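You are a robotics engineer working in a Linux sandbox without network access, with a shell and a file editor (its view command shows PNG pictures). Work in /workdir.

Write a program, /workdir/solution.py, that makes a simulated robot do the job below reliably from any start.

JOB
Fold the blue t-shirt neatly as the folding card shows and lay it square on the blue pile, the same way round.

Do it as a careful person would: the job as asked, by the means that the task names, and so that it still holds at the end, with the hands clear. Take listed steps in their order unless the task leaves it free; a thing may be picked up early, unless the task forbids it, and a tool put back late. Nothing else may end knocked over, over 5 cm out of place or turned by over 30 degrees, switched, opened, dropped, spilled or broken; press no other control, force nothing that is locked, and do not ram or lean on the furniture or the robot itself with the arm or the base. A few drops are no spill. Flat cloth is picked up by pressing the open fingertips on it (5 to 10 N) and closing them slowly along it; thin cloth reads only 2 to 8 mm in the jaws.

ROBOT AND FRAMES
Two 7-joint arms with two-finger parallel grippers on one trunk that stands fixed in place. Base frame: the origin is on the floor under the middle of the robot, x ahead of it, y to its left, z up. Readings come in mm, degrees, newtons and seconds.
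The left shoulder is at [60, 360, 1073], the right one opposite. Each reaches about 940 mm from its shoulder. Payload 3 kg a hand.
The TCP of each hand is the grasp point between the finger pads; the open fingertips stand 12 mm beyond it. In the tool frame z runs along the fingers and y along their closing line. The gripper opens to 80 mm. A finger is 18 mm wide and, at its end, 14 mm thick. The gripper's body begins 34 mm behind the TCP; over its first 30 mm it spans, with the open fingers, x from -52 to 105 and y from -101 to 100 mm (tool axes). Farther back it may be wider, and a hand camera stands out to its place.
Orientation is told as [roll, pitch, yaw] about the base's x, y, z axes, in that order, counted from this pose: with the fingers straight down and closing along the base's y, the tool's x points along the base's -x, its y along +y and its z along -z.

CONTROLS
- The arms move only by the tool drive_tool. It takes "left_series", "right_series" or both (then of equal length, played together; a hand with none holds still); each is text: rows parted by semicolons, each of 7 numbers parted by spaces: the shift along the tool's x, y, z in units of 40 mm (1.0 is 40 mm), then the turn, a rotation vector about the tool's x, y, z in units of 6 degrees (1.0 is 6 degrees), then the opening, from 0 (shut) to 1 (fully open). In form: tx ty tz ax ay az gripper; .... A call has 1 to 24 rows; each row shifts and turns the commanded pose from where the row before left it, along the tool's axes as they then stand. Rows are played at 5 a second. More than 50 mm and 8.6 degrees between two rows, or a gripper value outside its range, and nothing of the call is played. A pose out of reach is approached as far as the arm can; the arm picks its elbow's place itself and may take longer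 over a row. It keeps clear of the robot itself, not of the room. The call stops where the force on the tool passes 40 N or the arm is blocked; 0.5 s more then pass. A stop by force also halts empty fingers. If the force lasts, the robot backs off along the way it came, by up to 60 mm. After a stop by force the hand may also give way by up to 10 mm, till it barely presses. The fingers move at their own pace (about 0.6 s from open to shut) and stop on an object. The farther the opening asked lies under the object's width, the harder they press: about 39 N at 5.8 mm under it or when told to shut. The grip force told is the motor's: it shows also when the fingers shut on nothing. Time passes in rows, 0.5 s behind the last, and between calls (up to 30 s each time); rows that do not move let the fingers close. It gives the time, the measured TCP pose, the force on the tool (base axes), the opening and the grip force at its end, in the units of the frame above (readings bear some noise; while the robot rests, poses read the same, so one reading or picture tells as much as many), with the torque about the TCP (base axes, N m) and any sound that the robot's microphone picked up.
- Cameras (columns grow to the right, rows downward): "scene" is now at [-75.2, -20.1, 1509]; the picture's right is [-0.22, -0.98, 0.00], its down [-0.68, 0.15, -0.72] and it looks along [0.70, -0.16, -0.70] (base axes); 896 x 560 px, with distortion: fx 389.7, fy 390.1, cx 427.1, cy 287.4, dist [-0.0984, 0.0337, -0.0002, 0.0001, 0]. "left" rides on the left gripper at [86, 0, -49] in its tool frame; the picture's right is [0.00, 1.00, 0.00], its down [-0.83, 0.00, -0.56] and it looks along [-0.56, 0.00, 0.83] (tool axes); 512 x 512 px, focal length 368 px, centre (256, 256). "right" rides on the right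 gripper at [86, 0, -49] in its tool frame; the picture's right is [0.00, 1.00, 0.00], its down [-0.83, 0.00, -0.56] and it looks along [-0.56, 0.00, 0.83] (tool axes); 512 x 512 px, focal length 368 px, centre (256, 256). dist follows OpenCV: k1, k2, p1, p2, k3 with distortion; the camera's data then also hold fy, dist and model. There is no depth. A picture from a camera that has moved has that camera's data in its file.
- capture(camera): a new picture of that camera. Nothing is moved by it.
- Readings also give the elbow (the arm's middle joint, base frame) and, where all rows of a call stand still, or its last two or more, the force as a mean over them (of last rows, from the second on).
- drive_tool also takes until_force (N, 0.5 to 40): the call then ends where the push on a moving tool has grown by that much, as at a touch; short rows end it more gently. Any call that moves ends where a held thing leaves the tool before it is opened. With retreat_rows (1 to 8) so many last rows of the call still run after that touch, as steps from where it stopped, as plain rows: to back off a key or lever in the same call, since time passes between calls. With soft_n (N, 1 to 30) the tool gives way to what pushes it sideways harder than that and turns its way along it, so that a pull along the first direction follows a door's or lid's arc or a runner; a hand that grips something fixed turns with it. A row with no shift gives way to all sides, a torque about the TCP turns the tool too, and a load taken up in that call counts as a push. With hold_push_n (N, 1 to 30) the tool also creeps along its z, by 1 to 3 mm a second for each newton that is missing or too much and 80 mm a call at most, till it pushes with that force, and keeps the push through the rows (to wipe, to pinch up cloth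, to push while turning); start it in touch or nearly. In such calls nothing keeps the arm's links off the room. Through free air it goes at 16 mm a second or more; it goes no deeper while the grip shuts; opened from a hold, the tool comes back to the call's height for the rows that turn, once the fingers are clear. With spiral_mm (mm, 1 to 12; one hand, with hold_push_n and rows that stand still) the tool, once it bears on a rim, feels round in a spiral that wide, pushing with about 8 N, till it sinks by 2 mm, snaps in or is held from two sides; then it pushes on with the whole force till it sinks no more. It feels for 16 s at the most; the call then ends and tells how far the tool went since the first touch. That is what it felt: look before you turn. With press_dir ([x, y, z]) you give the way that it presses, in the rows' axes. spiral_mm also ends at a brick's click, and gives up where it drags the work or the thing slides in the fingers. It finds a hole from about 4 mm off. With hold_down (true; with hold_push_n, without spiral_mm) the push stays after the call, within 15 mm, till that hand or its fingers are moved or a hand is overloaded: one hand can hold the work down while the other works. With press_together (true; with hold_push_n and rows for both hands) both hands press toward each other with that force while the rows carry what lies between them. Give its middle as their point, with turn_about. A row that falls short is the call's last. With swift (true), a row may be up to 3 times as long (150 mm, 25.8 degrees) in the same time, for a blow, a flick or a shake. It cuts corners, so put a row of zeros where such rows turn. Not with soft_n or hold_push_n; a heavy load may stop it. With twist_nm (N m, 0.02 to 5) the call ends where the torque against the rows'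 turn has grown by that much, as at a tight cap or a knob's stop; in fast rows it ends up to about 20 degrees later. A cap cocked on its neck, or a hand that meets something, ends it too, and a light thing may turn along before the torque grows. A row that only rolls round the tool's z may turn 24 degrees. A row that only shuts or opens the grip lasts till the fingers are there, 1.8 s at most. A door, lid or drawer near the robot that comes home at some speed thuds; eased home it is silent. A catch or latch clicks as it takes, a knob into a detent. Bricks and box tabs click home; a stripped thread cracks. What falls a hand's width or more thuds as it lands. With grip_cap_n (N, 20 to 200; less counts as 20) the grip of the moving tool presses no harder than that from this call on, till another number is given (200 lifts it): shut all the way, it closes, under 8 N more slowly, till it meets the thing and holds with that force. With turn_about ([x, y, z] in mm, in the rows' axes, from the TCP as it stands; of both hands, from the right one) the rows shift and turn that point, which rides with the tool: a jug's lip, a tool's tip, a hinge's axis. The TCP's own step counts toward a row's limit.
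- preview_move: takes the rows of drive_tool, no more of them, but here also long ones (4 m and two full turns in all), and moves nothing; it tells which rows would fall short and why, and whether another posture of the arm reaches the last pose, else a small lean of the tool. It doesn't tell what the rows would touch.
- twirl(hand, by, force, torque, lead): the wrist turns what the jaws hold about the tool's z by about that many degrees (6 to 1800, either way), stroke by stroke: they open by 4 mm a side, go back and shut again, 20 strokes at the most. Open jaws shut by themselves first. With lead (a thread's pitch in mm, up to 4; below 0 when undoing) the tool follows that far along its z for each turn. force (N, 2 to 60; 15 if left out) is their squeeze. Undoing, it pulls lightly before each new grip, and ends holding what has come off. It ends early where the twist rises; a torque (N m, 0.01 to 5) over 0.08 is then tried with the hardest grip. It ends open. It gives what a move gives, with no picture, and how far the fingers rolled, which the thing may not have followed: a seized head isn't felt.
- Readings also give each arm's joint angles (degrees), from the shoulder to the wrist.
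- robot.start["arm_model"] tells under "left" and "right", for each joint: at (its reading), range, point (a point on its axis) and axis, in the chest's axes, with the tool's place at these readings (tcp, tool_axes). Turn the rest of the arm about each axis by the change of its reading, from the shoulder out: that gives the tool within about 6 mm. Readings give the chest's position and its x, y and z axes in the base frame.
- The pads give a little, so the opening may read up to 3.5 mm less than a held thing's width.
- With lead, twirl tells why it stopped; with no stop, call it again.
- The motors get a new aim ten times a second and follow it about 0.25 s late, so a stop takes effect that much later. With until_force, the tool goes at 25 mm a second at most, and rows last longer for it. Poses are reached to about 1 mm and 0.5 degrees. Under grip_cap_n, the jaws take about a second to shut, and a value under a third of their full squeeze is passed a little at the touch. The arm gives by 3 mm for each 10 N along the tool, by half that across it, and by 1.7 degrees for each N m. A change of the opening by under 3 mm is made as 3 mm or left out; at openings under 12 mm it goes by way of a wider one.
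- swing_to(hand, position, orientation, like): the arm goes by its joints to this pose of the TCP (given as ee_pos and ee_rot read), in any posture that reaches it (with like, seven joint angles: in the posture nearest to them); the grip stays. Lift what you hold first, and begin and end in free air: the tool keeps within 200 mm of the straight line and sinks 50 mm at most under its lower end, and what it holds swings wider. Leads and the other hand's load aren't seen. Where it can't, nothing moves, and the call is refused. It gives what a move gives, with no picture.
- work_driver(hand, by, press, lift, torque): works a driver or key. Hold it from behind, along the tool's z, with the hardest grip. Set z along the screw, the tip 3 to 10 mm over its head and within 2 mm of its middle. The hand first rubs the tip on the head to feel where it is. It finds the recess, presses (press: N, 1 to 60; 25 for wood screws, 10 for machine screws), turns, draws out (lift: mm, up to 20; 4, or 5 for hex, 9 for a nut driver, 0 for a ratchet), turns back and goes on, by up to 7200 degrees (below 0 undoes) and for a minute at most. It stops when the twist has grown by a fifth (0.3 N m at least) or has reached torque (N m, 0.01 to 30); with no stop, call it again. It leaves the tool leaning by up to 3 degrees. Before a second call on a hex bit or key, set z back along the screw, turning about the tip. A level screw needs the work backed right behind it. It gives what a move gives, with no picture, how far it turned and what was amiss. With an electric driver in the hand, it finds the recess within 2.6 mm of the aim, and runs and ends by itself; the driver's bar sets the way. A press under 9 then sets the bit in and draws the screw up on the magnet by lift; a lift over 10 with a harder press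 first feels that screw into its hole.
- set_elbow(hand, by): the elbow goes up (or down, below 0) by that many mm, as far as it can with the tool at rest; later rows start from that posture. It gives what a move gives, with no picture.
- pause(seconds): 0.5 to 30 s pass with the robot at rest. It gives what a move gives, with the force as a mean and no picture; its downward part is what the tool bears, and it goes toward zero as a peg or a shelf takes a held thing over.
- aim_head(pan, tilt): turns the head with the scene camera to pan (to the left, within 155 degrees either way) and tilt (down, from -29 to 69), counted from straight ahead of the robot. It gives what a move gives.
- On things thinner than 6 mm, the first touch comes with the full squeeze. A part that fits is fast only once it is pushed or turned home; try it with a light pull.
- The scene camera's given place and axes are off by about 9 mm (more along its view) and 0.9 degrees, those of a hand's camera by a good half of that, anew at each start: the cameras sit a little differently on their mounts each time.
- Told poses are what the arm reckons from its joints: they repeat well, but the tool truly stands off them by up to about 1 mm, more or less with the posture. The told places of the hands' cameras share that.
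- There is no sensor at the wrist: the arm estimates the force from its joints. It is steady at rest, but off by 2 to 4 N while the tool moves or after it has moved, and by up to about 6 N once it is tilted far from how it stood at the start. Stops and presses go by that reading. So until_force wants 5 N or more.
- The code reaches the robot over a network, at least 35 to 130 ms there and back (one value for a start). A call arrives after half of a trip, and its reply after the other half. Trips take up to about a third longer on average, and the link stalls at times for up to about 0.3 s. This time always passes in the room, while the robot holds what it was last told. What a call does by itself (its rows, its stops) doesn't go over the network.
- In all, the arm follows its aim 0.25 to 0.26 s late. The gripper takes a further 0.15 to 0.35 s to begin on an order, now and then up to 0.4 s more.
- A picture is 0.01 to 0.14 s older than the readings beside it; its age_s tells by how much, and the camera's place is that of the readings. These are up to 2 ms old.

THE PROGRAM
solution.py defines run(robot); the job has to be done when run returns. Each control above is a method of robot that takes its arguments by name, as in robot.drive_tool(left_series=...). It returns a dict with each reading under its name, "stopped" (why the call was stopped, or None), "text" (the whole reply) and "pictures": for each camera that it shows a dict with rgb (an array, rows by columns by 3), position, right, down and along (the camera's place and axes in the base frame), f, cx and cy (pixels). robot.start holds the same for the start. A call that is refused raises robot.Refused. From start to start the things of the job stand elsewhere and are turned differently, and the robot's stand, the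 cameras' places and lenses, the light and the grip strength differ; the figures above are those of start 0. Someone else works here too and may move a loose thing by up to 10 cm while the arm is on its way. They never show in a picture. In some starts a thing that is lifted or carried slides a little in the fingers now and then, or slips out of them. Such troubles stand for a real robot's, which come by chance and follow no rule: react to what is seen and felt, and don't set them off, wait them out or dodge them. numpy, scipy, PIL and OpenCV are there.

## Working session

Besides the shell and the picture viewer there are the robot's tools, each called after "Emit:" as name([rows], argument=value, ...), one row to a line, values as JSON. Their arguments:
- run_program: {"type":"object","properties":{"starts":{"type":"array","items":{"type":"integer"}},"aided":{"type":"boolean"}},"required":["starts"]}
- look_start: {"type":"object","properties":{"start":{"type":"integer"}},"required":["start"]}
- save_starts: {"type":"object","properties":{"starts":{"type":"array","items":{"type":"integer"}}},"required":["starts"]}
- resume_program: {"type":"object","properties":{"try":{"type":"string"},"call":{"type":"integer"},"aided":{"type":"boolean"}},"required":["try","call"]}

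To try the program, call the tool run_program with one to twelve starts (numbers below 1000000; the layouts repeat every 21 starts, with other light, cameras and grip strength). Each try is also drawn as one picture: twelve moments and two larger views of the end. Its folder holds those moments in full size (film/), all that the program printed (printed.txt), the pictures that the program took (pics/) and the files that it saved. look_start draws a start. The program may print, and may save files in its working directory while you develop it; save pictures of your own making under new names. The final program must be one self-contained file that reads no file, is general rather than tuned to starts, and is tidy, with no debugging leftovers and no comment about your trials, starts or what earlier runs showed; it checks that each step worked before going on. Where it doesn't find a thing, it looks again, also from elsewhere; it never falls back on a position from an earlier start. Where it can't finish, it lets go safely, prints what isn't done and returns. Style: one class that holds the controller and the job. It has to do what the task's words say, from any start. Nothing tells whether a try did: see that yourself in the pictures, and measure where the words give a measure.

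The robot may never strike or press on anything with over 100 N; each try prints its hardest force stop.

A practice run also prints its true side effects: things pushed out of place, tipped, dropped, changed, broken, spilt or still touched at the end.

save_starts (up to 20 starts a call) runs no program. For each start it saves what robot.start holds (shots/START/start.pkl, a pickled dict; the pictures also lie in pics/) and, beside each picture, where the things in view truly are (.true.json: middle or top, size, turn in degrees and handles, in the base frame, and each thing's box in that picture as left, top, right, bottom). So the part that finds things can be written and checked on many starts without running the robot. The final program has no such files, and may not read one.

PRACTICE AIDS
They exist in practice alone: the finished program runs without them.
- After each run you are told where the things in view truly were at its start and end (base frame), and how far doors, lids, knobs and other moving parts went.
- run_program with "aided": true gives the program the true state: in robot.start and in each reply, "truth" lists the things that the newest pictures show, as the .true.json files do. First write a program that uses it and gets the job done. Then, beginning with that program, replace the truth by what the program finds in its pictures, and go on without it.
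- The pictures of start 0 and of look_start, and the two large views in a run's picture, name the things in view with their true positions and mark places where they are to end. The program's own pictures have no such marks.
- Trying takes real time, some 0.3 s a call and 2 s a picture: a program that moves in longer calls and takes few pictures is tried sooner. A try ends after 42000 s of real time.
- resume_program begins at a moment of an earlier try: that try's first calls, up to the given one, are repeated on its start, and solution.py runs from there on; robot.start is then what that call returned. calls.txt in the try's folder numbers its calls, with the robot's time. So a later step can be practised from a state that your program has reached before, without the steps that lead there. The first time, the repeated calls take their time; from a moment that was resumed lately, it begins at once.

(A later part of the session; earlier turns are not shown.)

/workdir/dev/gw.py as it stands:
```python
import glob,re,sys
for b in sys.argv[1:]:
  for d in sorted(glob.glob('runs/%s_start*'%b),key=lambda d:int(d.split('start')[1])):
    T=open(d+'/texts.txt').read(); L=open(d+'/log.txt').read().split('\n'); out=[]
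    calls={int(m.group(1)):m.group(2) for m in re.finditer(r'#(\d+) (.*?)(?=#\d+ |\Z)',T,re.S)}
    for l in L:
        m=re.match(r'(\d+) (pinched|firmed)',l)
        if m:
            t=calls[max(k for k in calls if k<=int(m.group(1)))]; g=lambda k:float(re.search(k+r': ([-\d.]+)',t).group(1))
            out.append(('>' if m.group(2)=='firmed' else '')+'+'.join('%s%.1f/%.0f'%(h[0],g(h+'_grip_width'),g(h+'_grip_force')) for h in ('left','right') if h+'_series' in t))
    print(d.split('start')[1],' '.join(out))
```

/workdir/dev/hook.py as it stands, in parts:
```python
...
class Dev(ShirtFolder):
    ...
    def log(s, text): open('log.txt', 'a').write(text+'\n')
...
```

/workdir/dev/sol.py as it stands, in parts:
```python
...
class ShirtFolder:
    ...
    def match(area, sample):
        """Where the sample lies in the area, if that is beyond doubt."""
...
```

Emit:
run_program(starts=[60,61,62,63,64,65,66,67,68,69,70,71], aided=true)

```text
start 60: the program ran to its end; ended at 195 s after 126 calls; force stops 0; side effects: none; picture: runs/034_start60/film.png
truly, at the start (base frame, mm): blue t-shirt middle [682.0, -246.0, 755.0], its own corners (two of the hem, then the upper outer ends) [[780.0, 17.0, 755.0], [750.0, 8.0, 742.0], [801.0, -149.0, 771.0], [546.0, -266.0, 751.0]], the middle of its top edge [690.0, -399.0, 747.0], 32% lying open
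truly, at the end (base frame, mm): blue t-shirt middle [739.0, -739.0, 793.0], its own corners (two of the hem, then the upper outer ends) [[894.0, -675.0, 781.0], [898.0, -831.0, 785.0], [844.0, -750.0, 785.0], [810.0, -765.0, 799.0]], the middle of its top edge [913.0, -750.0, 781.0], 28% lying open; folded blue t-shirt middle [757.0, -731.0, 769.0], turned -94.0 degrees; folded blue t-shirt middle [762.0, -740.0, 749.0], turned -96.0 degrees

start 61: the program ran to its end; ended at 177 s after 125 calls; force stops 0; side effects: none; picture: runs/034_start61/film.png
truly, at the start (base frame, mm): blue t-shirt middle [765.0, -149.0, 755.0], its own corners (two of the hem, then the upper outer ends) [[811.0, 129.0, 755.0], [783.0, 114.0, 742.0], [863.0, -31.0, 771.0], [636.0, -194.0, 751.0]], the middle of its top edge [802.0, -297.0, 747.0], 31% lying open
truly, at the end (base frame, mm): blue t-shirt middle [758.0, -706.0, 791.0], its own corners (two of the hem, then the upper outer ends) [[878.0, -608.0, 787.0], [903.0, -802.0, 790.0], [862.0, -749.0, 787.0], [827.0, -684.0, 790.0]], the middle of its top edge [945.0, -705.0, 781.0], 31% lying open; folded blue t-shirt middle [772.0, -698.0, 769.0], turned -86.0 degrees; folded blue t-shirt middle [776.0, -697.0, 749.0], turned -87.0 degrees; folding card middle [1079.0, -676.0, 879.0], turned -89.0 degrees

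start 62: the program ran to its end; ended at 229 s after 146 calls; force stops 2, the hardest at 40 N; side effects: none; picture: runs/034_start62/film.png
truly, at the start (base frame, mm): blue t-shirt middle [678.0, -240.0, 755.0], its own corners (two of the hem, then the upper outer ends) [[778.0, 22.0, 755.0], [748.0, 14.0, 742.0], [798.0, -144.0, 771.0], [543.0, -259.0, 751.0]], the middle of its top edge [686.0, -393.0, 747.0], 32% lying open
truly, at the end (base frame, mm): blue t-shirt middle [705.0, -711.0, 792.0], its own corners (two of the hem, then the upper outer ends) [[849.0, -606.0, 785.0], [857.0, -780.0, 787.0], [827.0, -707.0, 784.0], [772.0, -681.0, 796.0]], the middle of its top edge [880.0, -689.0, 781.0], 29% lying open; folded blue t-shirt middle [711.0, -703.0, 769.0], turned -89.0 degrees; folded blue t-shirt middle [716.0, -706.0, 749.0], turned -90.0 degrees; folding card middle [1019.0, -729.0, 879.0], turned -91.0 degrees

start 63: the program ran to its end; ended at 193 s after 134 calls; force stops 1, the hardest at 40 N; side effects: none; picture: runs/034_start63/film.png
truly, at the start (base frame, mm): blue t-shirt middle [755.0, -169.0, 755.0], its own corners (two of the hem, then the upper outer ends) [[814.0, 105.0, 755.0], [786.0, 92.0, 742.0], [859.0, -56.0, 771.0], [624.0, -208.0, 751.0]], the middle of its top edge [786.0, -319.0, 747.0], 32% lying open
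truly, at the end (base frame, mm): blue t-shirt middle [753.0, -715.0, 791.0], its own corners (two of the hem, then the upper outer ends) [[898.0, -638.0, 786.0], [927.0, -802.0, 784.0], [866.0, -743.0, 784.0], [822.0, -744.0, 798.0]], the middle of its top edge [925.0, -690.0, 781.0], 28% lying open; folded blue t-shirt middle [769.0, -703.0, 769.0], turned -86.0 degrees; folded blue t-shirt middle [774.0, -703.0, 749.0], turned -88.0 degrees

start 64: the program ran to its end; ended at 219 s after 145 calls; force stops 0; side effects: none; picture: runs/034_start64/film.png
truly, at the start (base frame, mm): blue t-shirt middle [750.0, -189.0, 755.0], its own corners (two of the hem, then the upper outer ends) [[829.0, 80.0, 755.0], [800.0, 69.0, 742.0], [863.0, -84.0, 771.0], [617.0, -219.0, 751.0]], the middle of its top edge [770.0, -341.0, 747.0], 32% lying open
truly, at the end (base frame, mm): blue t-shirt middle [759.0, -688.0, 791.0], its own corners (two of the hem, then the upper outer ends) [[897.0, -597.0, 784.0], [894.0, -793.0, 786.0], [860.0, -728.0, 782.0], [860.0, -686.0, 790.0]], the middle of its top edge [940.0, -691.0, 781.0], 30% lying open; folded blue t-shirt middle [770.0, -665.0, 769.0], turned -93.0 degrees; folded blue t-shirt middle [781.0, -682.0, 749.0], turned -94.0 degrees

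start 65: the simulator could not run this start; take another

start 66: the program ran to its end; ended at 177 s after 125 calls; force stops 0; side effects: none; picture: runs/034_start66/film.png
truly, at the start (base frame, mm): blue t-shirt middle [777.0, -188.0, 755.0], its own corners (two of the hem, then the upper outer ends) [[853.0, 82.0, 755.0], [824.0, 71.0, 742.0], [888.0, -82.0, 771.0], [644.0, -219.0, 751.0]], the middle of its top edge [799.0, -340.0, 747.0], 32% lying open
truly, at the end (base frame, mm): blue t-shirt middle [777.0, -675.0, 792.0], its own corners (two of the hem, then the upper outer ends) [[920.0, -613.0, 792.0], [909.0, -738.0, 784.0], [888.0, -672.0, 786.0], [850.0, -669.0, 791.0]], the middle of its top edge [960.0, -635.0, 781.0], 29% lying open; folded blue t-shirt middle [787.0, -670.0, 769.0], turned -89.0 degrees; folded blue t-shirt middle [793.0, -673.0, 749.0], turned -91.0 degrees; folding card middle [1137.0, -653.0, 879.0], turned -90.0 degrees

start 67: the program ran to its end; ended at 189 s after 125 calls; force stops 0; side effects: none; picture: runs/034_start67/film.png
truly, at the start (base frame, mm): blue t-shirt middle [745.0, -171.0, 755.0], its own corners (two of the hem, then the upper outer ends) [[781.0, 108.0, 755.0], [754.0, 93.0, 742.0], [840.0, -49.0, 771.0], [618.0, -220.0, 751.0]], the middle of its top edge [788.0, -317.0, 747.0], 32% lying open
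truly, at the end (base frame, mm): blue t-shirt middle [755.0, -704.0, 792.0], its own corners (two of the hem, then the upper outer ends) [[898.0, -625.0, 785.0], [905.0, -761.0, 787.0], [866.0, -714.0, 785.0], [834.0, -722.0, 802.0]], the middle of its top edge [932.0, -678.0, 781.0], 28% lying open; folded blue t-shirt middle [769.0, -697.0, 769.0], turned -86.0 degrees; folded blue t-shirt middle [774.0, -696.0, 749.0], turned -87.0 degrees; folding card middle [1115.0, -694.0, 879.0], turned -92.0 degrees

start 68: the program ran to its end; ended at 200 s after 125 calls; force stops 0; side effects: none; picture: runs/034_start68/film.png
truly, at the start (base frame, mm): blue t-shirt middle [717.0, -244.0, 755.0], its own corners (two of the hem, then the upper outer ends) [[774.0, 31.0, 755.0], [746.0, 18.0, 742.0], [821.0, -130.0, 771.0], [587.0, -285.0, 751.0]], the middle of its top edge [749.0, -394.0, 747.0], 32% lying open
truly, at the end (base frame, mm): blue t-shirt middle [698.0, -718.0, 792.0], its own corners (two of the hem, then the upper outer ends) [[808.0, -685.0, 802.0], [851.0, -784.0, 785.0], [810.0, -747.0, 791.0], [780.0, -743.0, 801.0]], the middle of its top edge [876.0, -711.0, 781.0], 28% lying open; folded blue t-shirt middle [712.0, -705.0, 769.0], turned -90.0 degrees; folded blue t-shirt middle [718.0, -709.0, 749.0], turned -91.0 degrees

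start 69: the program ran to its end; ended at 188 s after 126 calls; force stops 0; side effects: none; picture: runs/034_start69/film.png
truly, at the start (base frame, mm): blue t-shirt middle [779.0, -185.0, 755.0], its own corners (two of the hem, then the upper outer ends) [[844.0, 89.0, 755.0], [815.0, 77.0, 742.0], [885.0, -74.0, 771.0], [647.0, -221.0, 751.0]], the middle of its top edge [806.0, -335.0, 747.0], 32% lying open; folded blue t-shirt middle [768.0, -656.0, 769.0], turned -93.0 degrees; folded blue t-shirt middle [773.0, -667.0, 749.0], turned -95.0 degrees
truly, at the end (base frame, mm): blue t-shirt middle [762.0, -662.0, 793.0], its own corners (two of the hem, then the upper outer ends) [[918.0, -580.0, 782.0], [911.0, -746.0, 791.0], [855.0, -674.0, 786.0], [846.0, -674.0, 797.0]], the middle of its top edge [940.0, -656.0, 781.0], 28% lying open; folded blue t-shirt middle [775.0, -657.0, 769.0], turned -91.0 degrees; folded blue t-shirt middle [781.0, -663.0, 749.0], turned -93.0 degrees

start 70: the program ran to its end; ended at 186 s after 132 calls; force stops 0; side effects: none; picture: runs/034_start70/film.png
truly, at the start (base frame, mm): blue t-shirt middle [676.0, -253.0, 755.0], its own corners (two of the hem, then the upper outer ends) [[750.0, 17.0, 755.0], [721.0, 6.0, 742.0], [786.0, -146.0, 771.0], [543.0, -285.0, 751.0]], the middle of its top edge [698.0, -404.0, 747.0], 32% lying open
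truly, at the end (base frame, mm): blue t-shirt middle [702.0, -697.0, 793.0], its own corners (two of the hem, then the upper outer ends) [[825.0, -629.0, 787.0], [849.0, -752.0, 785.0], [801.0, -734.0, 786.0], [792.0, -689.0, 798.0]], the middle of its top edge [882.0, -683.0, 783.0], 29% lying open; folded blue t-shirt middle [718.0, -697.0, 769.0], turned -89.0 degrees; folded blue t-shirt middle [723.0, -700.0, 749.0], turned -90.0 degrees

start 71: the program ran to its end; ended at 181 s after 124 calls; force stops 0; side effects: none; picture: runs/034_start71/film.png
truly, at the start (base frame, mm): blue t-shirt middle [745.0, -171.0, 755.0], its own corners (two of the hem, then the upper outer ends) [[782.0, 107.0, 755.0], [755.0, 92.0, 742.0], [840.0, -50.0, 771.0], [618.0, -221.0, 751.0]], the middle of its top edge [788.0, -318.0, 747.0], 32% lying open
truly, at the end (base frame, mm): blue t-shirt middle [746.0, -660.0, 792.0], its own corners (two of the hem, then the upper outer ends) [[878.0, -584.0, 786.0], [872.0, -734.0, 792.0], [840.0, -701.0, 786.0], [827.0, -654.0, 796.0]], the middle of its top edge [928.0, -649.0, 781.0], 29% lying open; folded blue t-shirt middle [760.0, -656.0, 769.0], turned -89.0 degrees; folded blue t-shirt middle [765.0, -658.0, 749.0], turned -90.0 degrees
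```

```bash
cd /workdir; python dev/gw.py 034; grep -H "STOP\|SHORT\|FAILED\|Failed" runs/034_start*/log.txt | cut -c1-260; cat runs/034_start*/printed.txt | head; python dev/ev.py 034
```

```text
60 l2.5/21+r3.0/3 >l2.5/21+r2.8/2 l4.5/20+r3.5/20 >l4.2/21+r3.5/21 r8.2/9 >r8.0/8 l8.0/19 >l8.0/19 r8.0/17 >r7.2/16 l8.5/16 >l8.2/15
61 l2.6/22+r2.8/4 >l2.6/22+r2.8/3 l5.8/22+r4.0/22 >l5.6/22+r4.0/22 r6.8/17 >r6.8/16 l6.8/18 >l6.6/17 r8.6/18 >r8.0/17 l8.8/22 >l8.4/21
62 l2.2/30+r2.5/8 >l2.2/30+r2.5/7 l4.3/30+r4.0/30 >l4.3/30+r4.0/30 r4.8/29 >r4.6/30 r7.0/10 >r6.9/9 l7.6/13 >l7.3/13 r7.0/15 >r6.6/14 l8.5/12 >l8.2/12
63 l2.2/29+r2.6/5 >l2.2/30+r2.6/5 l4.0/29+r3.5/29 >l3.7/29+r3.5/30 r8.1/12 >r8.1/12 l8.1/25 >l7.3/23 r7.5/22 >r7.3/22 l7.9/26 >l7.7/24
64 l3.5/10+r2.7/8 >l3.1/44+r2.0/44 l4.3/43+r3.1/44 >l4.3/44+r3.1/44 r7.4/10 >r5.5/43 r7.0/14 >r5.5/34 l7.4/16 >l6.6/33 r7.0/17 >r6.2/34 l7.0/43 >l7.0/44
65 l3.1/33+r2.8/5 >l3.1/33+r2.5/5 l5.6/33+r3.4/32 >l5.6/33+r3.4/33 r6.2/23 >r6.2/22 l6.8/22 >l6.5/22
66 l2.3/6+r2.0/36 >l2.3/6+r2.0/36 l3.9/36+r3.5/36 >l3.5/36+r3.5/36 r7.0/27 >r6.6/26 l5.9/36 >l5.9/36 r8.2/22 >r7.8/20 l8.6/26 >l7.4/23
67 l3.1/31+r2.8/4 >l3.1/31+r2.8/4 l3.8/31+r3.8/32 >l3.8/31+r3.8/31 r8.4/7 >r8.0/6 l7.3/28 >l7.2/28 r7.1/25 >r7.0/25 l8.2/21 >l8.0/20
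68 l2.3/42+r2.6/6 >l2.3/42+r2.0/42 l3.8/42+r3.2/42 >l3.8/42+r3.2/42 r8.4/12 >r6.4/36 l7.5/20 >l6.7/33 r7.0/33 >r6.4/39 l8.7/14 >l7.2/34
69 l2.7/6+r2.9/3 >l2.7/6+r2.7/3 l5.9/26+r4.0/28 >l5.9/27+r4.0/27 r8.0/7 >r7.8/7 l7.4/18 >l7.2/17 r8.9/22 >r7.6/18 l8.6/19 >l8.2/19
70 l4.0/8+r2.0/37 >l4.0/8+r2.0/37 l4.0/37+r4.0/37 >l4.0/37+r4.0/38 r6.0/28 >r5.8/28 r7.8/9 >r7.6/9 l7.2/34 >l7.2/33 r7.8/31 >r7.0/28 l7.2/33 >l7.0/32
71 l3.5/27+r2.5/7 >l3.5/27+r2.5/6 l5.8/27+r7.8/5 >l5.5/27+r7.2/4 r7.8/10 >r7.2/10 l8.5/12 >l8.2/12 r7.5/25 >r7.2/24 l8.0/25 >l7.5/25
runs/034_start60/log.txt:   STOP call 102 drive_tool stopped in row 3 (left hand): the held thing left the tool; the commanded pose is now the measured one
runs/034_start62/log.txt:   STOP call 95 drive_tool stopped in row 5 (right hand): the force on the tool passed its limit at 40 N (the readings are from after the stop); the commanded pose is now the me
runs/034_start62/log.txt:   STOP call 103 drive_tool stopped in row 2 (right hand): the force on the tool passed its limit at 40 N (the readings are from after the stop); the commanded pose is now the me
runs/034_start63/log.txt:   STOP call 84 drive_tool stopped in row 5 (right hand): the force on the tool passed its limit at 40 N (the readings are from after the stop); the commanded pose is now the me
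runs/034_start65/log.txt:   STOP call 67 drive_tool stopped in row 3 (left hand): the held thing left the tool; the commanded pose is now the measured one
60   1 68 13 265            med 22 p99 46 top 43 up 21 | near -186/-187 neck 157, -8 | left 126/135 right 151/157
61   1 76 13 265            med 19 p99 55 top 35 up 16 | near -186/-190 neck 172,-19 | left 143/156 right 158/168
62   1 68 18 265            med 20 p99 55 top 48 up 28 | near -177/-180 neck 169, 11 | left 136/140 right 156/161
63   1 76 18 265            med 14 p99 55 top 39 up 24 | near -185/-190 neck 157,  2 | left 128/140 right 146/160
64   1 68 13 257            med 20 p99 55 top 39 up 18 | near -185/-187 neck 171,-17 | left 126/135 right 168/171
runs/034_start65 unfinished
66   1 68 18 257            med 25 p99 38 top 40 up 15 | near -182/-183 neck 174, 32 | left 137/151 right 145/154
67   1 76 18 257            med 20 p99 52 top 42 up 22 | near -184/-186 neck 164,  8 | left 131/141 right 140/153
68   1 68 13 249            med 24 p99 55 top 40 up 16 | near -185/-191 neck 164, -6 | left 126/140 right 148/153
69   1 76 13 249            med 26 p99 55 top 42 up 16 | near -183/-188 neck 165,  4 | left 132/148 right 145/153
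70   1 68 18 249            med 18 p99 32 top 40 up 22 | near -187/-195 neck 164, 11 | left 137/154 right 141/144
71   1 76 18 249            med 16 p99 30 top 35 up 19 | near -184/-188 neck 168,  4 | left 135/150 right 147/150
```

View /workdir/pics/a.jpg

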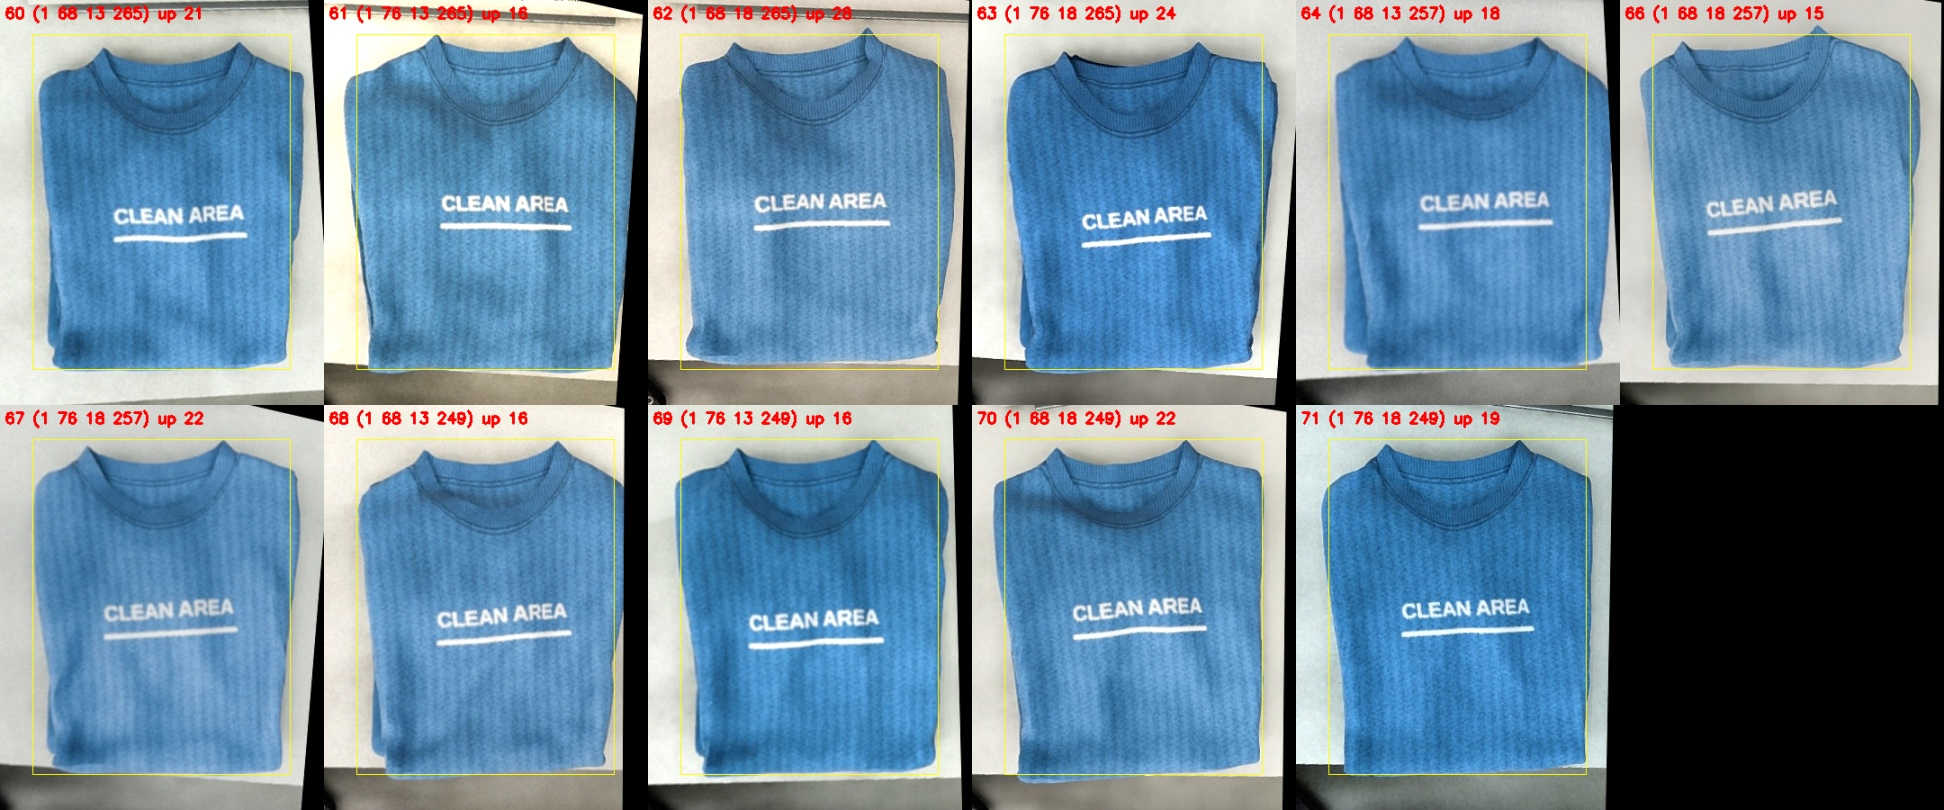

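View /workdir/pics/b.jpg

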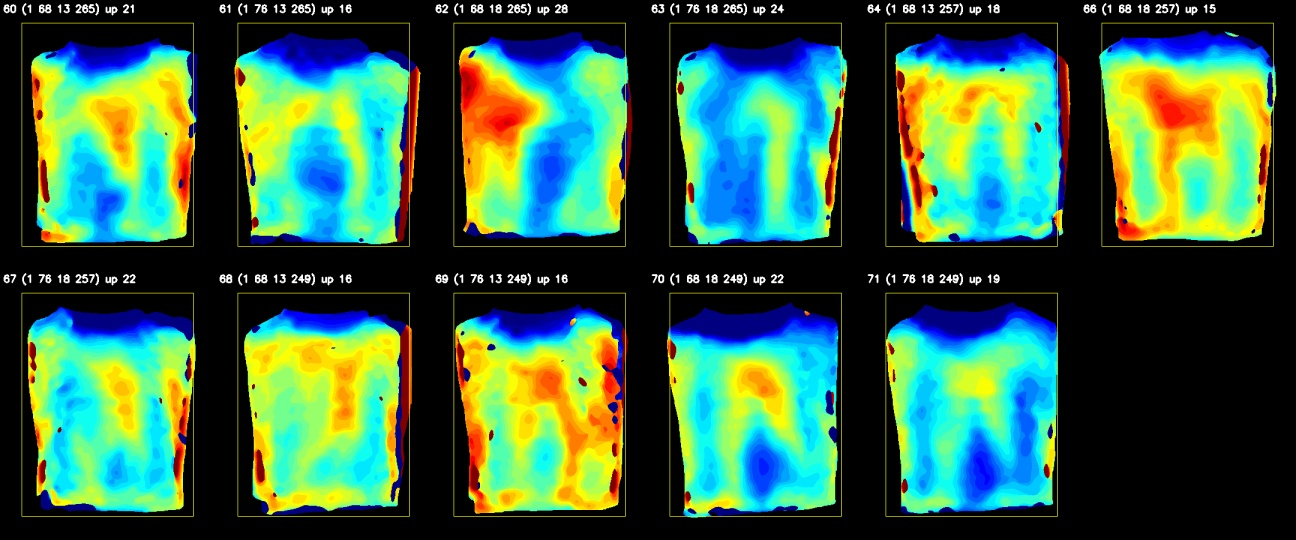

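```bash
cd /workdir; grep -v "pressed\|over \|pinched\|firmed" runs/034_start64/log.txt | sed -n '/== fold_hem/,$p' | sed 's/ J\[[^ ]*//; s/own.*neck/neck/' | cut -c1-330
```

```text
80 == fold_hem t126.1 L[773,1,891] w24.6 R[589,1,890] w24.6 neck[700,331,742] o0.28 top777 box[[858,308,765],[545,323,736],[559,14,756],[808,6,769]] @11:30
   found (([788. ,  31.4]), ([611. ,  28.2]), 1.0480258193095227, 261.0, 29.428745501257392)
91 dragged t143.4 L[499,449,1101] w24.6 R[669,-239,787] w79.2 neck[700,331,742] o0.28 top777 F[2,-5,14] folded blue [682,-249,767]/-70.0 folded blue [703,-291,749]/-75.0 @11:31
104 dragged t157.0 L[500,449,1100] w24.6 R[672,-246,788] w79.2 neck[700,331,742] o0.28 top777 F[2,-1,12] folded blue [669,-222,767]/-70.0 folded blue [690,-264,749]/-74.0 @11:32
109 == fetch_pile t161.3 L[500,449,1100] w24.6 R[657,-184,1113] w79.6 neck[700,331,742] o0.28 top777 box[[858,308,765],[545,323,736],[559,14,756],[808,6,769]] F[-2,1,0] folded blue [669,-222,769]/-70.0 folded blue [690,-264,749]/-74.0 @11:32
   found ((([ 768.7, -669.2]), -1.4814605712890625, 353.5972915254878, 282.29354173292955), (([ 672.2, -244.6]), 20.16260528564453, 356.67624154214, 324.4738165664354))
112 viewed t164.0 L[668,290,1119] w79.6 R[668,-1,1121] w79.6 neck[700,331,742] o0.28 top777 @11:32
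125 lifted t188.0 L[776,70,1128] w6.6 R[596,65,1129] w5.9 F[0,0,0][1,3,1] neck[710,43,793] o0.07 top1151 @12:18
126 carried t191.6 L[724,-130,1180] w6.6 R[781,-303,1180] w5.9 neck[734,-201,852] o0.07 top1203 @12:24
127 laid t195.0 L[512,-212,814] w6.2 R[565,-385,813] w5.9 neck[834,-177,781] o0.28 top837 @12:27
128 opened t197.0 L[510,-212,813] w24.6 R[565,-382,813] w23.8 neck[834,-178,781] o0.29 top835 @12:29
   found (([775.,  15.]), ([600. ,  15.7]), -0.21814919663273855, 267.0, 26.93400317280532)
134 == lay_on_pile t203.4 L[497,450,1100] w24.6 R[657,-183,1112] w80.0 neck[834,-178,781] o0.30 top818 box[[861,-327,758],[757,-41,785],[475,-183,798],[557,-418,794]] F[0,1,0] folded blue [668,-222,769]/-70.0 folded blue [690,-264,749]/-74.0 @12:31
   found (([ 4.4, -6.6]), 31.651386459002197)
137 beside t207.4 L[500,450,1100] w24.6 R[616,-90,756] w80.0 neck[835,-185,781] o0.30 top817 F[1,4,0] folded blue [669,-228,769]/-71.0 folded blue [690,-269,749]/-74.0 @12:32
138 pushed t211.6 L[500,450,1100] w24.6 R[772,-516,756] w80.0 neck[940,-691,781] o0.30 top817 F[-1,1,1] folded blue [770,-665,769]/-93.0 folded blue [781,-682,749]/-94.0 folding card[1108,-754,879]/-96.0 @12:36
143 == return_pile t215.6 L[500,450,1100] w24.6 R[754,-608,1111] w80.0 neck[940,-691,781] o0.30 top818 box[[909,-840,756],[922,-535,785],[607,-557,798],[592,-808,793]] F[-2,2,0] folded blue [770,-665,769]/-93.0 folded blue [781,-682,749]/-94.0 @12:36
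145 == final t219.1 L[500,450,1100] w24.6 R[747,-453,936] w80.0 neck[940,-691,781] o0.30 top818 box[[909,-840,756],[922,-535,785],[607,-557,798],[592,-808,793]] F[-1,2,0] folded blue [770,-665,769]/-93.0 folded blue [781,-682,749]/-94.0 @12:37
edge 560.0 table 740.4
```

```bash
cd /workdir; grep -v "pressed\|over \|pinched\|firmed" runs/034_start62/log.txt | sed -n '/== fold_hem/,/== lay_on/p' | sed 's/own.*neck/neck/' | cut -c1-330;  grep -v "pressed\|over \|pinched\|firmed" runs/034_start63/log.txt | sed -n '/== fold_hem/,/== fetch/p' | sed 's/own.*neck/neck/' | cut -c1-330; python - <<'E'
import re
for d,ns in (('62',(93,94,95,96,102,103)),('63',(83,84))):
    T=open('/workdir/runs/034_start%s/texts.txt'%d).read()
    calls={int(m.group(1)):m.group(2) for m in re.finditer(r'#(\d+) (.*?)(?=#\d+ |\Z)',T,re.S)}
    for n in ns:
        t=calls.get(n,'');print(d,n,t[:60].replace('\n',' '),*re.findall(r'right_(?:ee_pos|ee_rot|force|moment): .*|time.*',t))
E
```

```text
80 == fold_hem t124.0 L[753,1,893] w24.0 R[562,3,892] w23.6 J[18,57,16,58,-14,67,-147][63,24,-26,125,-14,16,52] neck[671,309,743] o0.27 top785 box[[819,319,749],[524,309,743],[532,11,775],[794,14,761]] @11:24
   found (([747. ,  19.5]), ([559.5,  14.5]), 1.5280999980690344, 271.5, 22.3336826578053)
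   STOP call 95 drive_tool stopped in row 5 (right hand): the force on the tool passed its limit at 40 N (the readings are from after the stop); the commanded pose is now the me
95 dragged t144.1 L[501,450,1099] w24.0 R[703,-666,789] w79.6 J[-12,-18,0,134,0,64,-92][-35,51,12,85,-13,45,-65] neck[671,309,743] o0.27 top785 F[-1,0,3] folded blue [708,-676,768]/-90.0 folded blue [714,-685,749]/-93.0 folding card[1019,-729,879]/-91.0 @11:25
   STOP call 103 drive_tool stopped in row 2 (right hand): the force on the tool passed its limit at 40 N (the readings are from after the stop); the commanded pose is now the me
104 dragged t156.8 L[501,449,1099] w24.0 R[623,-240,787] w79.3 J[-12,-18,0,134,0,64,-92][-8,34,18,120,-21,29,-38] neck[671,309,743] o0.27 top785 F[1,-8,16] folded blue [622,-236,767]/-70.0 folded blue [626,-246,749]/-73.0 @11:26
109 == fetch_pile t160.6 L[501,450,1099] w24.0 R[608,-179,1113] w80.0 J[-12,-18,0,134,0,64,-92][-3,10,30,100,-25,82,-57] neck[671,309,743] o0.27 top785 box[[819,319,749],[524,309,743],[532,11,775],[794,14,761]] F[0,0,0] folded blue [622,-236,769]/-70.0 folded blue [626,-246,749]/-73.0 @11:26
   found ((([ 709.3, -707.9]), 0.9022212624549866, 357.64856769160997, 285.6889862129127), (([ 621.8, -240.8]), 19.786502838134766, 356.25110308036915, 285.466770241212))
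113 viewed t164.9 L[618,291,1121] w80.0 R[619,1,1121] w80.0 J[-8,6,15,102,0,80,8][30,26,2,74,4,87,31] neck[671,309,743] o0.27 top785 @11:27
126 lifted t194.9 L[751,73,1131] w7.8 R[568,54,1132] w6.3 J[-5,44,43,56,-12,83,-151][45,4,-6,113,-3,37,41] F[-1,1,0][0,-1,-1] neck[690,31,804] o0.07 top1156 @12:23
127 carried t199.3 L[674,-125,1178] w7.8 R[731,-301,1178] w6.1 J[23,31,27,72,-41,60,-18][12,20,-17,79,31,82,-117] neck[745,-170,855] o0.07 top1201 @12:27
128 laid t203.5 L[460,-206,813] w7.8 R[515,-380,812] w6.1 J[34,47,26,94,-44,45,11][8,18,-13,141,58,35,-167] neck[777,-168,781] o0.28 top836 @12:31
129 opened t204.8 L[460,-204,813] w23.8 R[513,-380,812] w24.1 J[34,47,26,94,-44,45,11][8,17,-13,141,59,34,-167] neck[777,-168,781] o0.28 top832 @12:33
   found (([750.3,  16.8]), ([572.7,   5.9]), 3.503712582574296, 270.0, 22.3336826578053)
135 == lay_on_pile t211.5 L[501,450,1098] w23.8 R[607,-180,1113] w80.0 J[-12,-18,1,134,0,64,-92][17,9,8,101,-21,81,-59] neck[777,-168,781] o0.30 top827 box[[820,-329,772],[710,-65,811],[423,-168,803],[510,-418,799]] F[-1,-1,0] folded blue [622,-236,769]/-70.0 folded blue [626,-246,749]/-73.0 @12:34
73 == fold_hem t101.4 L[768,2,893] w24.2 R[597,1,891] w23.8 J[19,61,15,51,-15,69,-148][68,30,-34,122,-14,10,54] neck[713,320,742] o0.26 top778 box[[828,324,756],[556,332,749],[563,14,754],[812,8,760]] @10:55
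   found (([774.4,  21. ]), ([610.6,  12.6]), 2.9358386055607126, 248.0, 29.335457212393543)
   STOP call 84 drive_tool stopped in row 5 (right hand): the force on the tool passed its limit at 40 N (the readings are from after the stop); the commanded pose is now the me
84 dragged t117.3 L[499,449,1101] w24.2 R[758,-675,789] w79.9 J[-12,-18,0,134,0,64,-92][-31,62,11,64,-12,55,-65] neck[713,320,742] o0.26 top778 F[0,0,5] folded blue [766,-687,768]/-87.0 folded blue [771,-692,749]/-89.0 folding card[1133,-757,879]/-81.0 @10:56
93 dragged t129.8 L[499,449,1101] w24.2 R[674,-239,787] w79.2 J[-12,-18,0,134,0,64,-92][-4,39,15,108,-17,34,-39] neck[713,320,742] o0.26 top778 F[1,-5,12] folded blue [676,-236,767]/-71.0 folded blue [681,-246,749]/-73.0 @10:57
98 == fetch_pile t134.8 L[500,449,1101] w24.2 R[659,-178,1113] w79.9 J[-12,-18,0,134,0,64,-92][4,19,23,88,-27,86,-59] neck[713,320,742] o0.26 top778 box[[828,324,756],[556,332,749],[563,14,754],[812,8,760]] F[-2,0,0] folded blue [676,-236,769]/-71.0 folded blue [680,-246,749]/-73.0 @10:58
62 93 drive_tool {'until_force': '6', 'right_series': '0.0176 0.01 time: 141.5 right_ee_pos: [709.2, -707.5, 789.2] right_ee_rot: [0.0, 0.0, 44.8] right_force: [0.0, 0.3, 2.0] right_moment: [0.23, 0.03, 0.11]
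62 94 drive_tool {'hold_push_n': '14', 'right_series': '0.0000 0.0 time: 142.5 right_ee_pos: [709.6, -707.8, 787.1] right_ee_rot: [0.0, 0.0, 44.8] right_force: [-2.4, 1.1, 9.1] right_moment: [0.29, 0.1, 0.07]
62 95 drive_tool {'hold_push_n': '14', 'right_series': '-0.0336 0. time: 144.1 right_ee_pos: [703.1, -665.8, 788.6] right_ee_rot: [0.0, 0.0, 46.9] right_force: [-1.4, -0.5, 3.4] right_moment: [0.16, -0.07, 0.0]
62 96 drive_tool {'right_series': '0.0000 0.0000 -1.1250 0.0000 0. time: 145.2 right_ee_pos: [703.0, -666.8, 878.2] right_ee_rot: [0.1, 0.0, 46.9] right_force: [1.0, -0.2, -0.3] right_moment: [0.08, 0.19, 0.08]
62 102 drive_tool {'until_force': '6', 'right_series': '0.0037 0.02 time: 151.6 right_ee_pos: [708.1, -680.7, 789.1] right_ee_rot: [0.0, 0.0, 44.9] right_force: [-2.0, -0.1, 0.1] right_moment: [0.12, -0.09, 0.02]
62 103 drive_tool {'hold_push_n': '14', 'right_series': '0.0000 0.0 time: 152.8 right_ee_pos: [708.2, -680.9, 788.0] right_ee_rot: [0.0, 0.0, 44.9] right_force: [-2.7, 0.2, 4.0] right_moment: [0.13, -0.08, 0.03]
63 83 drive_tool {'hold_push_n': '14', 'right_series': '0.0000 0.0 time: 115.8 right_ee_pos: [763.7, -706.5, 787.7] right_ee_rot: [0.1, 0.0, 44.9] right_force: [-2.3, 1.4, 11.1] right_moment: [0.13, 0.17, 0.05]
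63 84 drive_tool {'hold_push_n': '14', 'right_series': '-0.0332 0. time: 117.3 right_ee_pos: [757.9, -674.9, 788.6] right_ee_rot: [0.0, 0.0, 46.1] right_force: [0.0, 0.4, 4.6] right_moment: [0.3, 0.18, -0.01]
```

```bash
cd /workdir; cat > dev/sl.py <<'E'
import glob,re,sys,numpy as np
for b in sys.argv[1:]:
  for d in sorted(glob.glob('runs/%s_start*'%b),key=lambda d:int(d.split('start')[1])):
    L=open(d+'/log.txt').read().split('\n'); out=[]
    for l in L:
        if 'STOP' in l and '40 N' in l: out.append('STOP')
        m=re.findall(r'folded blue (\[.*?\])/(\S+)',l)
        tag=re.match(r'\d+ (dragged|== lay_on_pile|pushed|== find_pile) t',l)
        if len(m)==2 and tag:
            (a,ya),(c,yc)=sorted([(np.array(eval(p)),float(y)) for p,y in m],key=lambda t:-t[0][2]); r=np.radians(ya+90); A=np.array([[np.cos(r),np.sin(r)],[-np.sin(r),np.cos(r)]])
            x='%s(%d,%d,%d)'%(tag.group(1).replace('== ','')[:4],*(A@(c-a)[:2]),yc-ya)
            if 'lay' in x or 'push' in x:
                n=A@(np.array(eval(re.search(r'neck(\S+)',l).group(1)))-a)[:2]; x+='n(%d,%d)'%tuple(n)
            out.append(x)
    print(d[5:],*out)
E
python dev/sl.py 027 030 031 032 034
```

```text
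027_start0 drag(4,-6,-3) lay_(21,-8,-3)n(177,6) push(9,1,-1)n(178,7) push(9,3,-2)n(178,5) push(8,4,-2)n(178,4)
027_start1 drag(8,-19,-2) lay_(7,-19,-2)n(179,-21) push(1,-8,-3)n(180,-28)
027_start2 drag(6,-10,-3) lay_(6,-9,-2)n(181,-12) push(3,-6,0)n(181,-14)
027_start3 drag(4,-7,-2) lay_(5,-7,-2)n(195,-19) push(1,0,-1)n(194,-23)
027_start4 drag(4,-6,-3) lay_(21,-8,-3)n(185,-24) push(8,0,-2)n(186,-25) push(2,14,-2)n(187,-23) push(9,16,-3)n(187,-25)
027_start5 drag(5,-8,-3)
027_start6
027_start7
027_start8
027_start9 drag(4,-5,-3) lay_(4,-5,-3)n(194,-20) push(2,1,0)n(193,-22) push(1,-1,0)n(194,-22)
027_start10 drag(6,-9,-3) lay_(6,-9,-3)n(187,-3) push(4,-4,1)n(187,-4)
027_start11 drag(4,-5,-2) lay_(5,-5,-3)n(195,-6) push(3,0,-1)n(195,-5)
030_start12 drag(3,-6,-3) lay_(3,-6,-3)n(157,-21) push(4,-2,-2)n(158,-21)
030_start13 drag(3,-5,-3) lay_(3,-5,-3)n(122,21) push(4,-1,-1)n(122,21)
030_start14 drag(3,-3,-3) lay_(3,-3,-3)n(147,13) push(6,-4,-1)n(147,12)
030_start15 drag(3,-3,-3) lay_(4,-4,-3)n(130,17) push(4,-3,-1)n(129,16)
030_start16 STOP drag(5,-8,-3) drag(3,-7,-3) lay_(3,-7,-3)n(119,16) push(4,0,-1)n(118,15) push(5,0,-1)n(119,15)
030_start17 drag(4,-2,-3) drag(3,-7,-3) lay_(3,-6,-3)n(131,17) push(6,-9,-1)n(129,17)
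030_start18 drag(4,0,-3) lay_(4,0,-3)n(131,13) push(5,-9,-1)n(131,14)
030_start19 drag(3,-6,-2) lay_(2,-4,-2)n(113,2) push(5,0,-1)n(114,2) push(4,2,-1)n(113,3)
030_start20 drag(4,0,-2) lay_(4,0,-2)n(122,-1) push(4,-2,-1)n(122,-3)
030_start21 drag(3,-3,-3) lay_(4,-4,-3)n(149,-7) push(5,1,-1)n(148,-7)
030_start22 drag(4,0,-3) lay_(4,0,-3)n(130,24) push(6,-5,-1)n(129,23)
030_start23 drag(4,0,-2) lay_(5,0,-2)n(138,16) push(4,-2,-1)n(137,16)
031_start24 drag(1,-11,-3) lay_(0,-10,-3)n(172,4) push(4,-2,-1)n(173,4)
031_start25 drag(0,-9,-3) lay_(1,-11,-3)n(165,-2) push(5,0,-1)n(164,-2)
031_start26 drag(1,-8,-2) lay_(2,-9,-2)n(142,6) push(4,-2,-2)n(141,4)
031_start27 drag(3,-7,-3) lay_(3,-7,-3)n(173,14) push(6,-5,-1)n(173,15)
031_start28 drag(1,-11,-3) lay_(1,-11,-3)n(127,29) push(6,-3,-2)n(126,29)
031_start29 drag(1,-11,-2) lay_(0,-9,-2)n(162,16) push(4,-2,-1)n(162,16)
031_start30 drag(1,-9,-2) lay_(1,-9,-2)n(159,-1) push(4,-2,-1)n(158,-2)
031_start31 drag(1,-10,-3) lay_(1,-10,-3)n(167,-6) push(4,-2,-2)n(166,-6)
031_start32 drag(0,-11,-2) lay_(0,-12,-2)n(140,15) push(4,0,-1)n(141,16)
031_start33 drag(0,-9,-3) push(4,-1,-2)n(145,32)
031_start34 drag(2,-4,-2) push(5,-3,-2)n(-95,724)
031_start35 drag(2,-9,-3) lay_(2,-8,-2)n(161,14) STOP push(5,0,-1)n(160,12) push(5,2,-1)n(161,13)
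032_start36 drag(2,-6,-3) lay_(3,-7,-3)n(156,-1) push(4,-2,-1)n(157,0)
032_start37
032_start38 drag(1,-11,-2) lay_(1,-10,-2)n(161,21) push(5,-7,-1)n(161,18)
032_start39 drag(3,-8,-3) lay_(2,-8,-3)n(152,13) push(6,-9,-2)n(152,10)
032_start40 drag(1,-11,-3) lay_(1,-11,-3)n(163,-6) push(4,0,-1)n(163,-5)
032_start41 drag(3,-3,-3) lay_(4,-4,-3)n(162,15) push(4,-2,-1)n(161,14)
032_start42 drag(2,-4,-2) lay_(3,-5,-2)n(174,2) push(4,0,-2)n(174,0)
032_start43 drag(3,-5,-3) lay_(2,-4,-3)n(160,15) push(6,-5,-1)n(161,14)
032_start44 drag(0,-10,-3) lay_(0,-10,-3)n(153,-3) push(4,-3,-1)n(152,-3)
032_start45 drag(0,-10,-2) lay_(1,-11,-2)n(171,3) push(4,-3,-1)n(171,1)
032_start46 drag(0,-9,-3) lay_(1,-8,-3)n(165,8) push(5,0,-1)n(166,8)
032_start47 drag(4,-1,-3) drag(4,-4,-3) lay_(4,-4,-3)n(159,-3) push(4,-2,-1)n(158,-4)
034_start60 drag(1,-7,-3) lay_(1,-7,-3)n(156,-7) push(5,-8,-2)n(156,-8)
034_start61 drag(1,-9,-3) lay_(1,-10,-3)n(173,-19) push(4,0,-1)n(172,-19)
034_start62 STOP drag(6,-9,-3) STOP drag(0,-10,-3) lay_(0,-10,-3)n(168,10) push(4,-3,-1)n(169,11)
034_start63 STOP drag(4,-5,-2) drag(1,-11,-2) lay_(0,-10,-2)n(155,4) push(4,0,-2)n(156,2)
034_start64 drag(5,-46,-5) drag(5,-46,-4) lay_(6,-46,-4)n(171,-15) push(11,-16,-1)n(171,-17)
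034_start65 drag(5,-3,-3) drag(5,-4,-3)
034_start66 drag(0,-10,-3) lay_(0,-9,-3)n(173,32) push(5,-3,-2)n(173,31)
034_start67 drag(1,-8,-3) lay_(1,-8,-3)n(163,8) push(5,0,-1)n(163,7)
034_start68 drag(2,-9,-3) lay_(1,-8,-3)n(164,-6) push(6,-4,-1)n(164,-6)
034_start69 drag(0,-9,-3) lay_(0,-9,-3)n(164,4) push(6,-5,-2)n(164,3)
034_start70 drag(1,-9,-2) lay_(1,-10,-2)n(164,10) push(4,-3,-1)n(164,11)
034_start71 drag(1,-7,-3) lay_(3,-7,-3)n(169,2) push(4,-2,-1)n(168,4)
```

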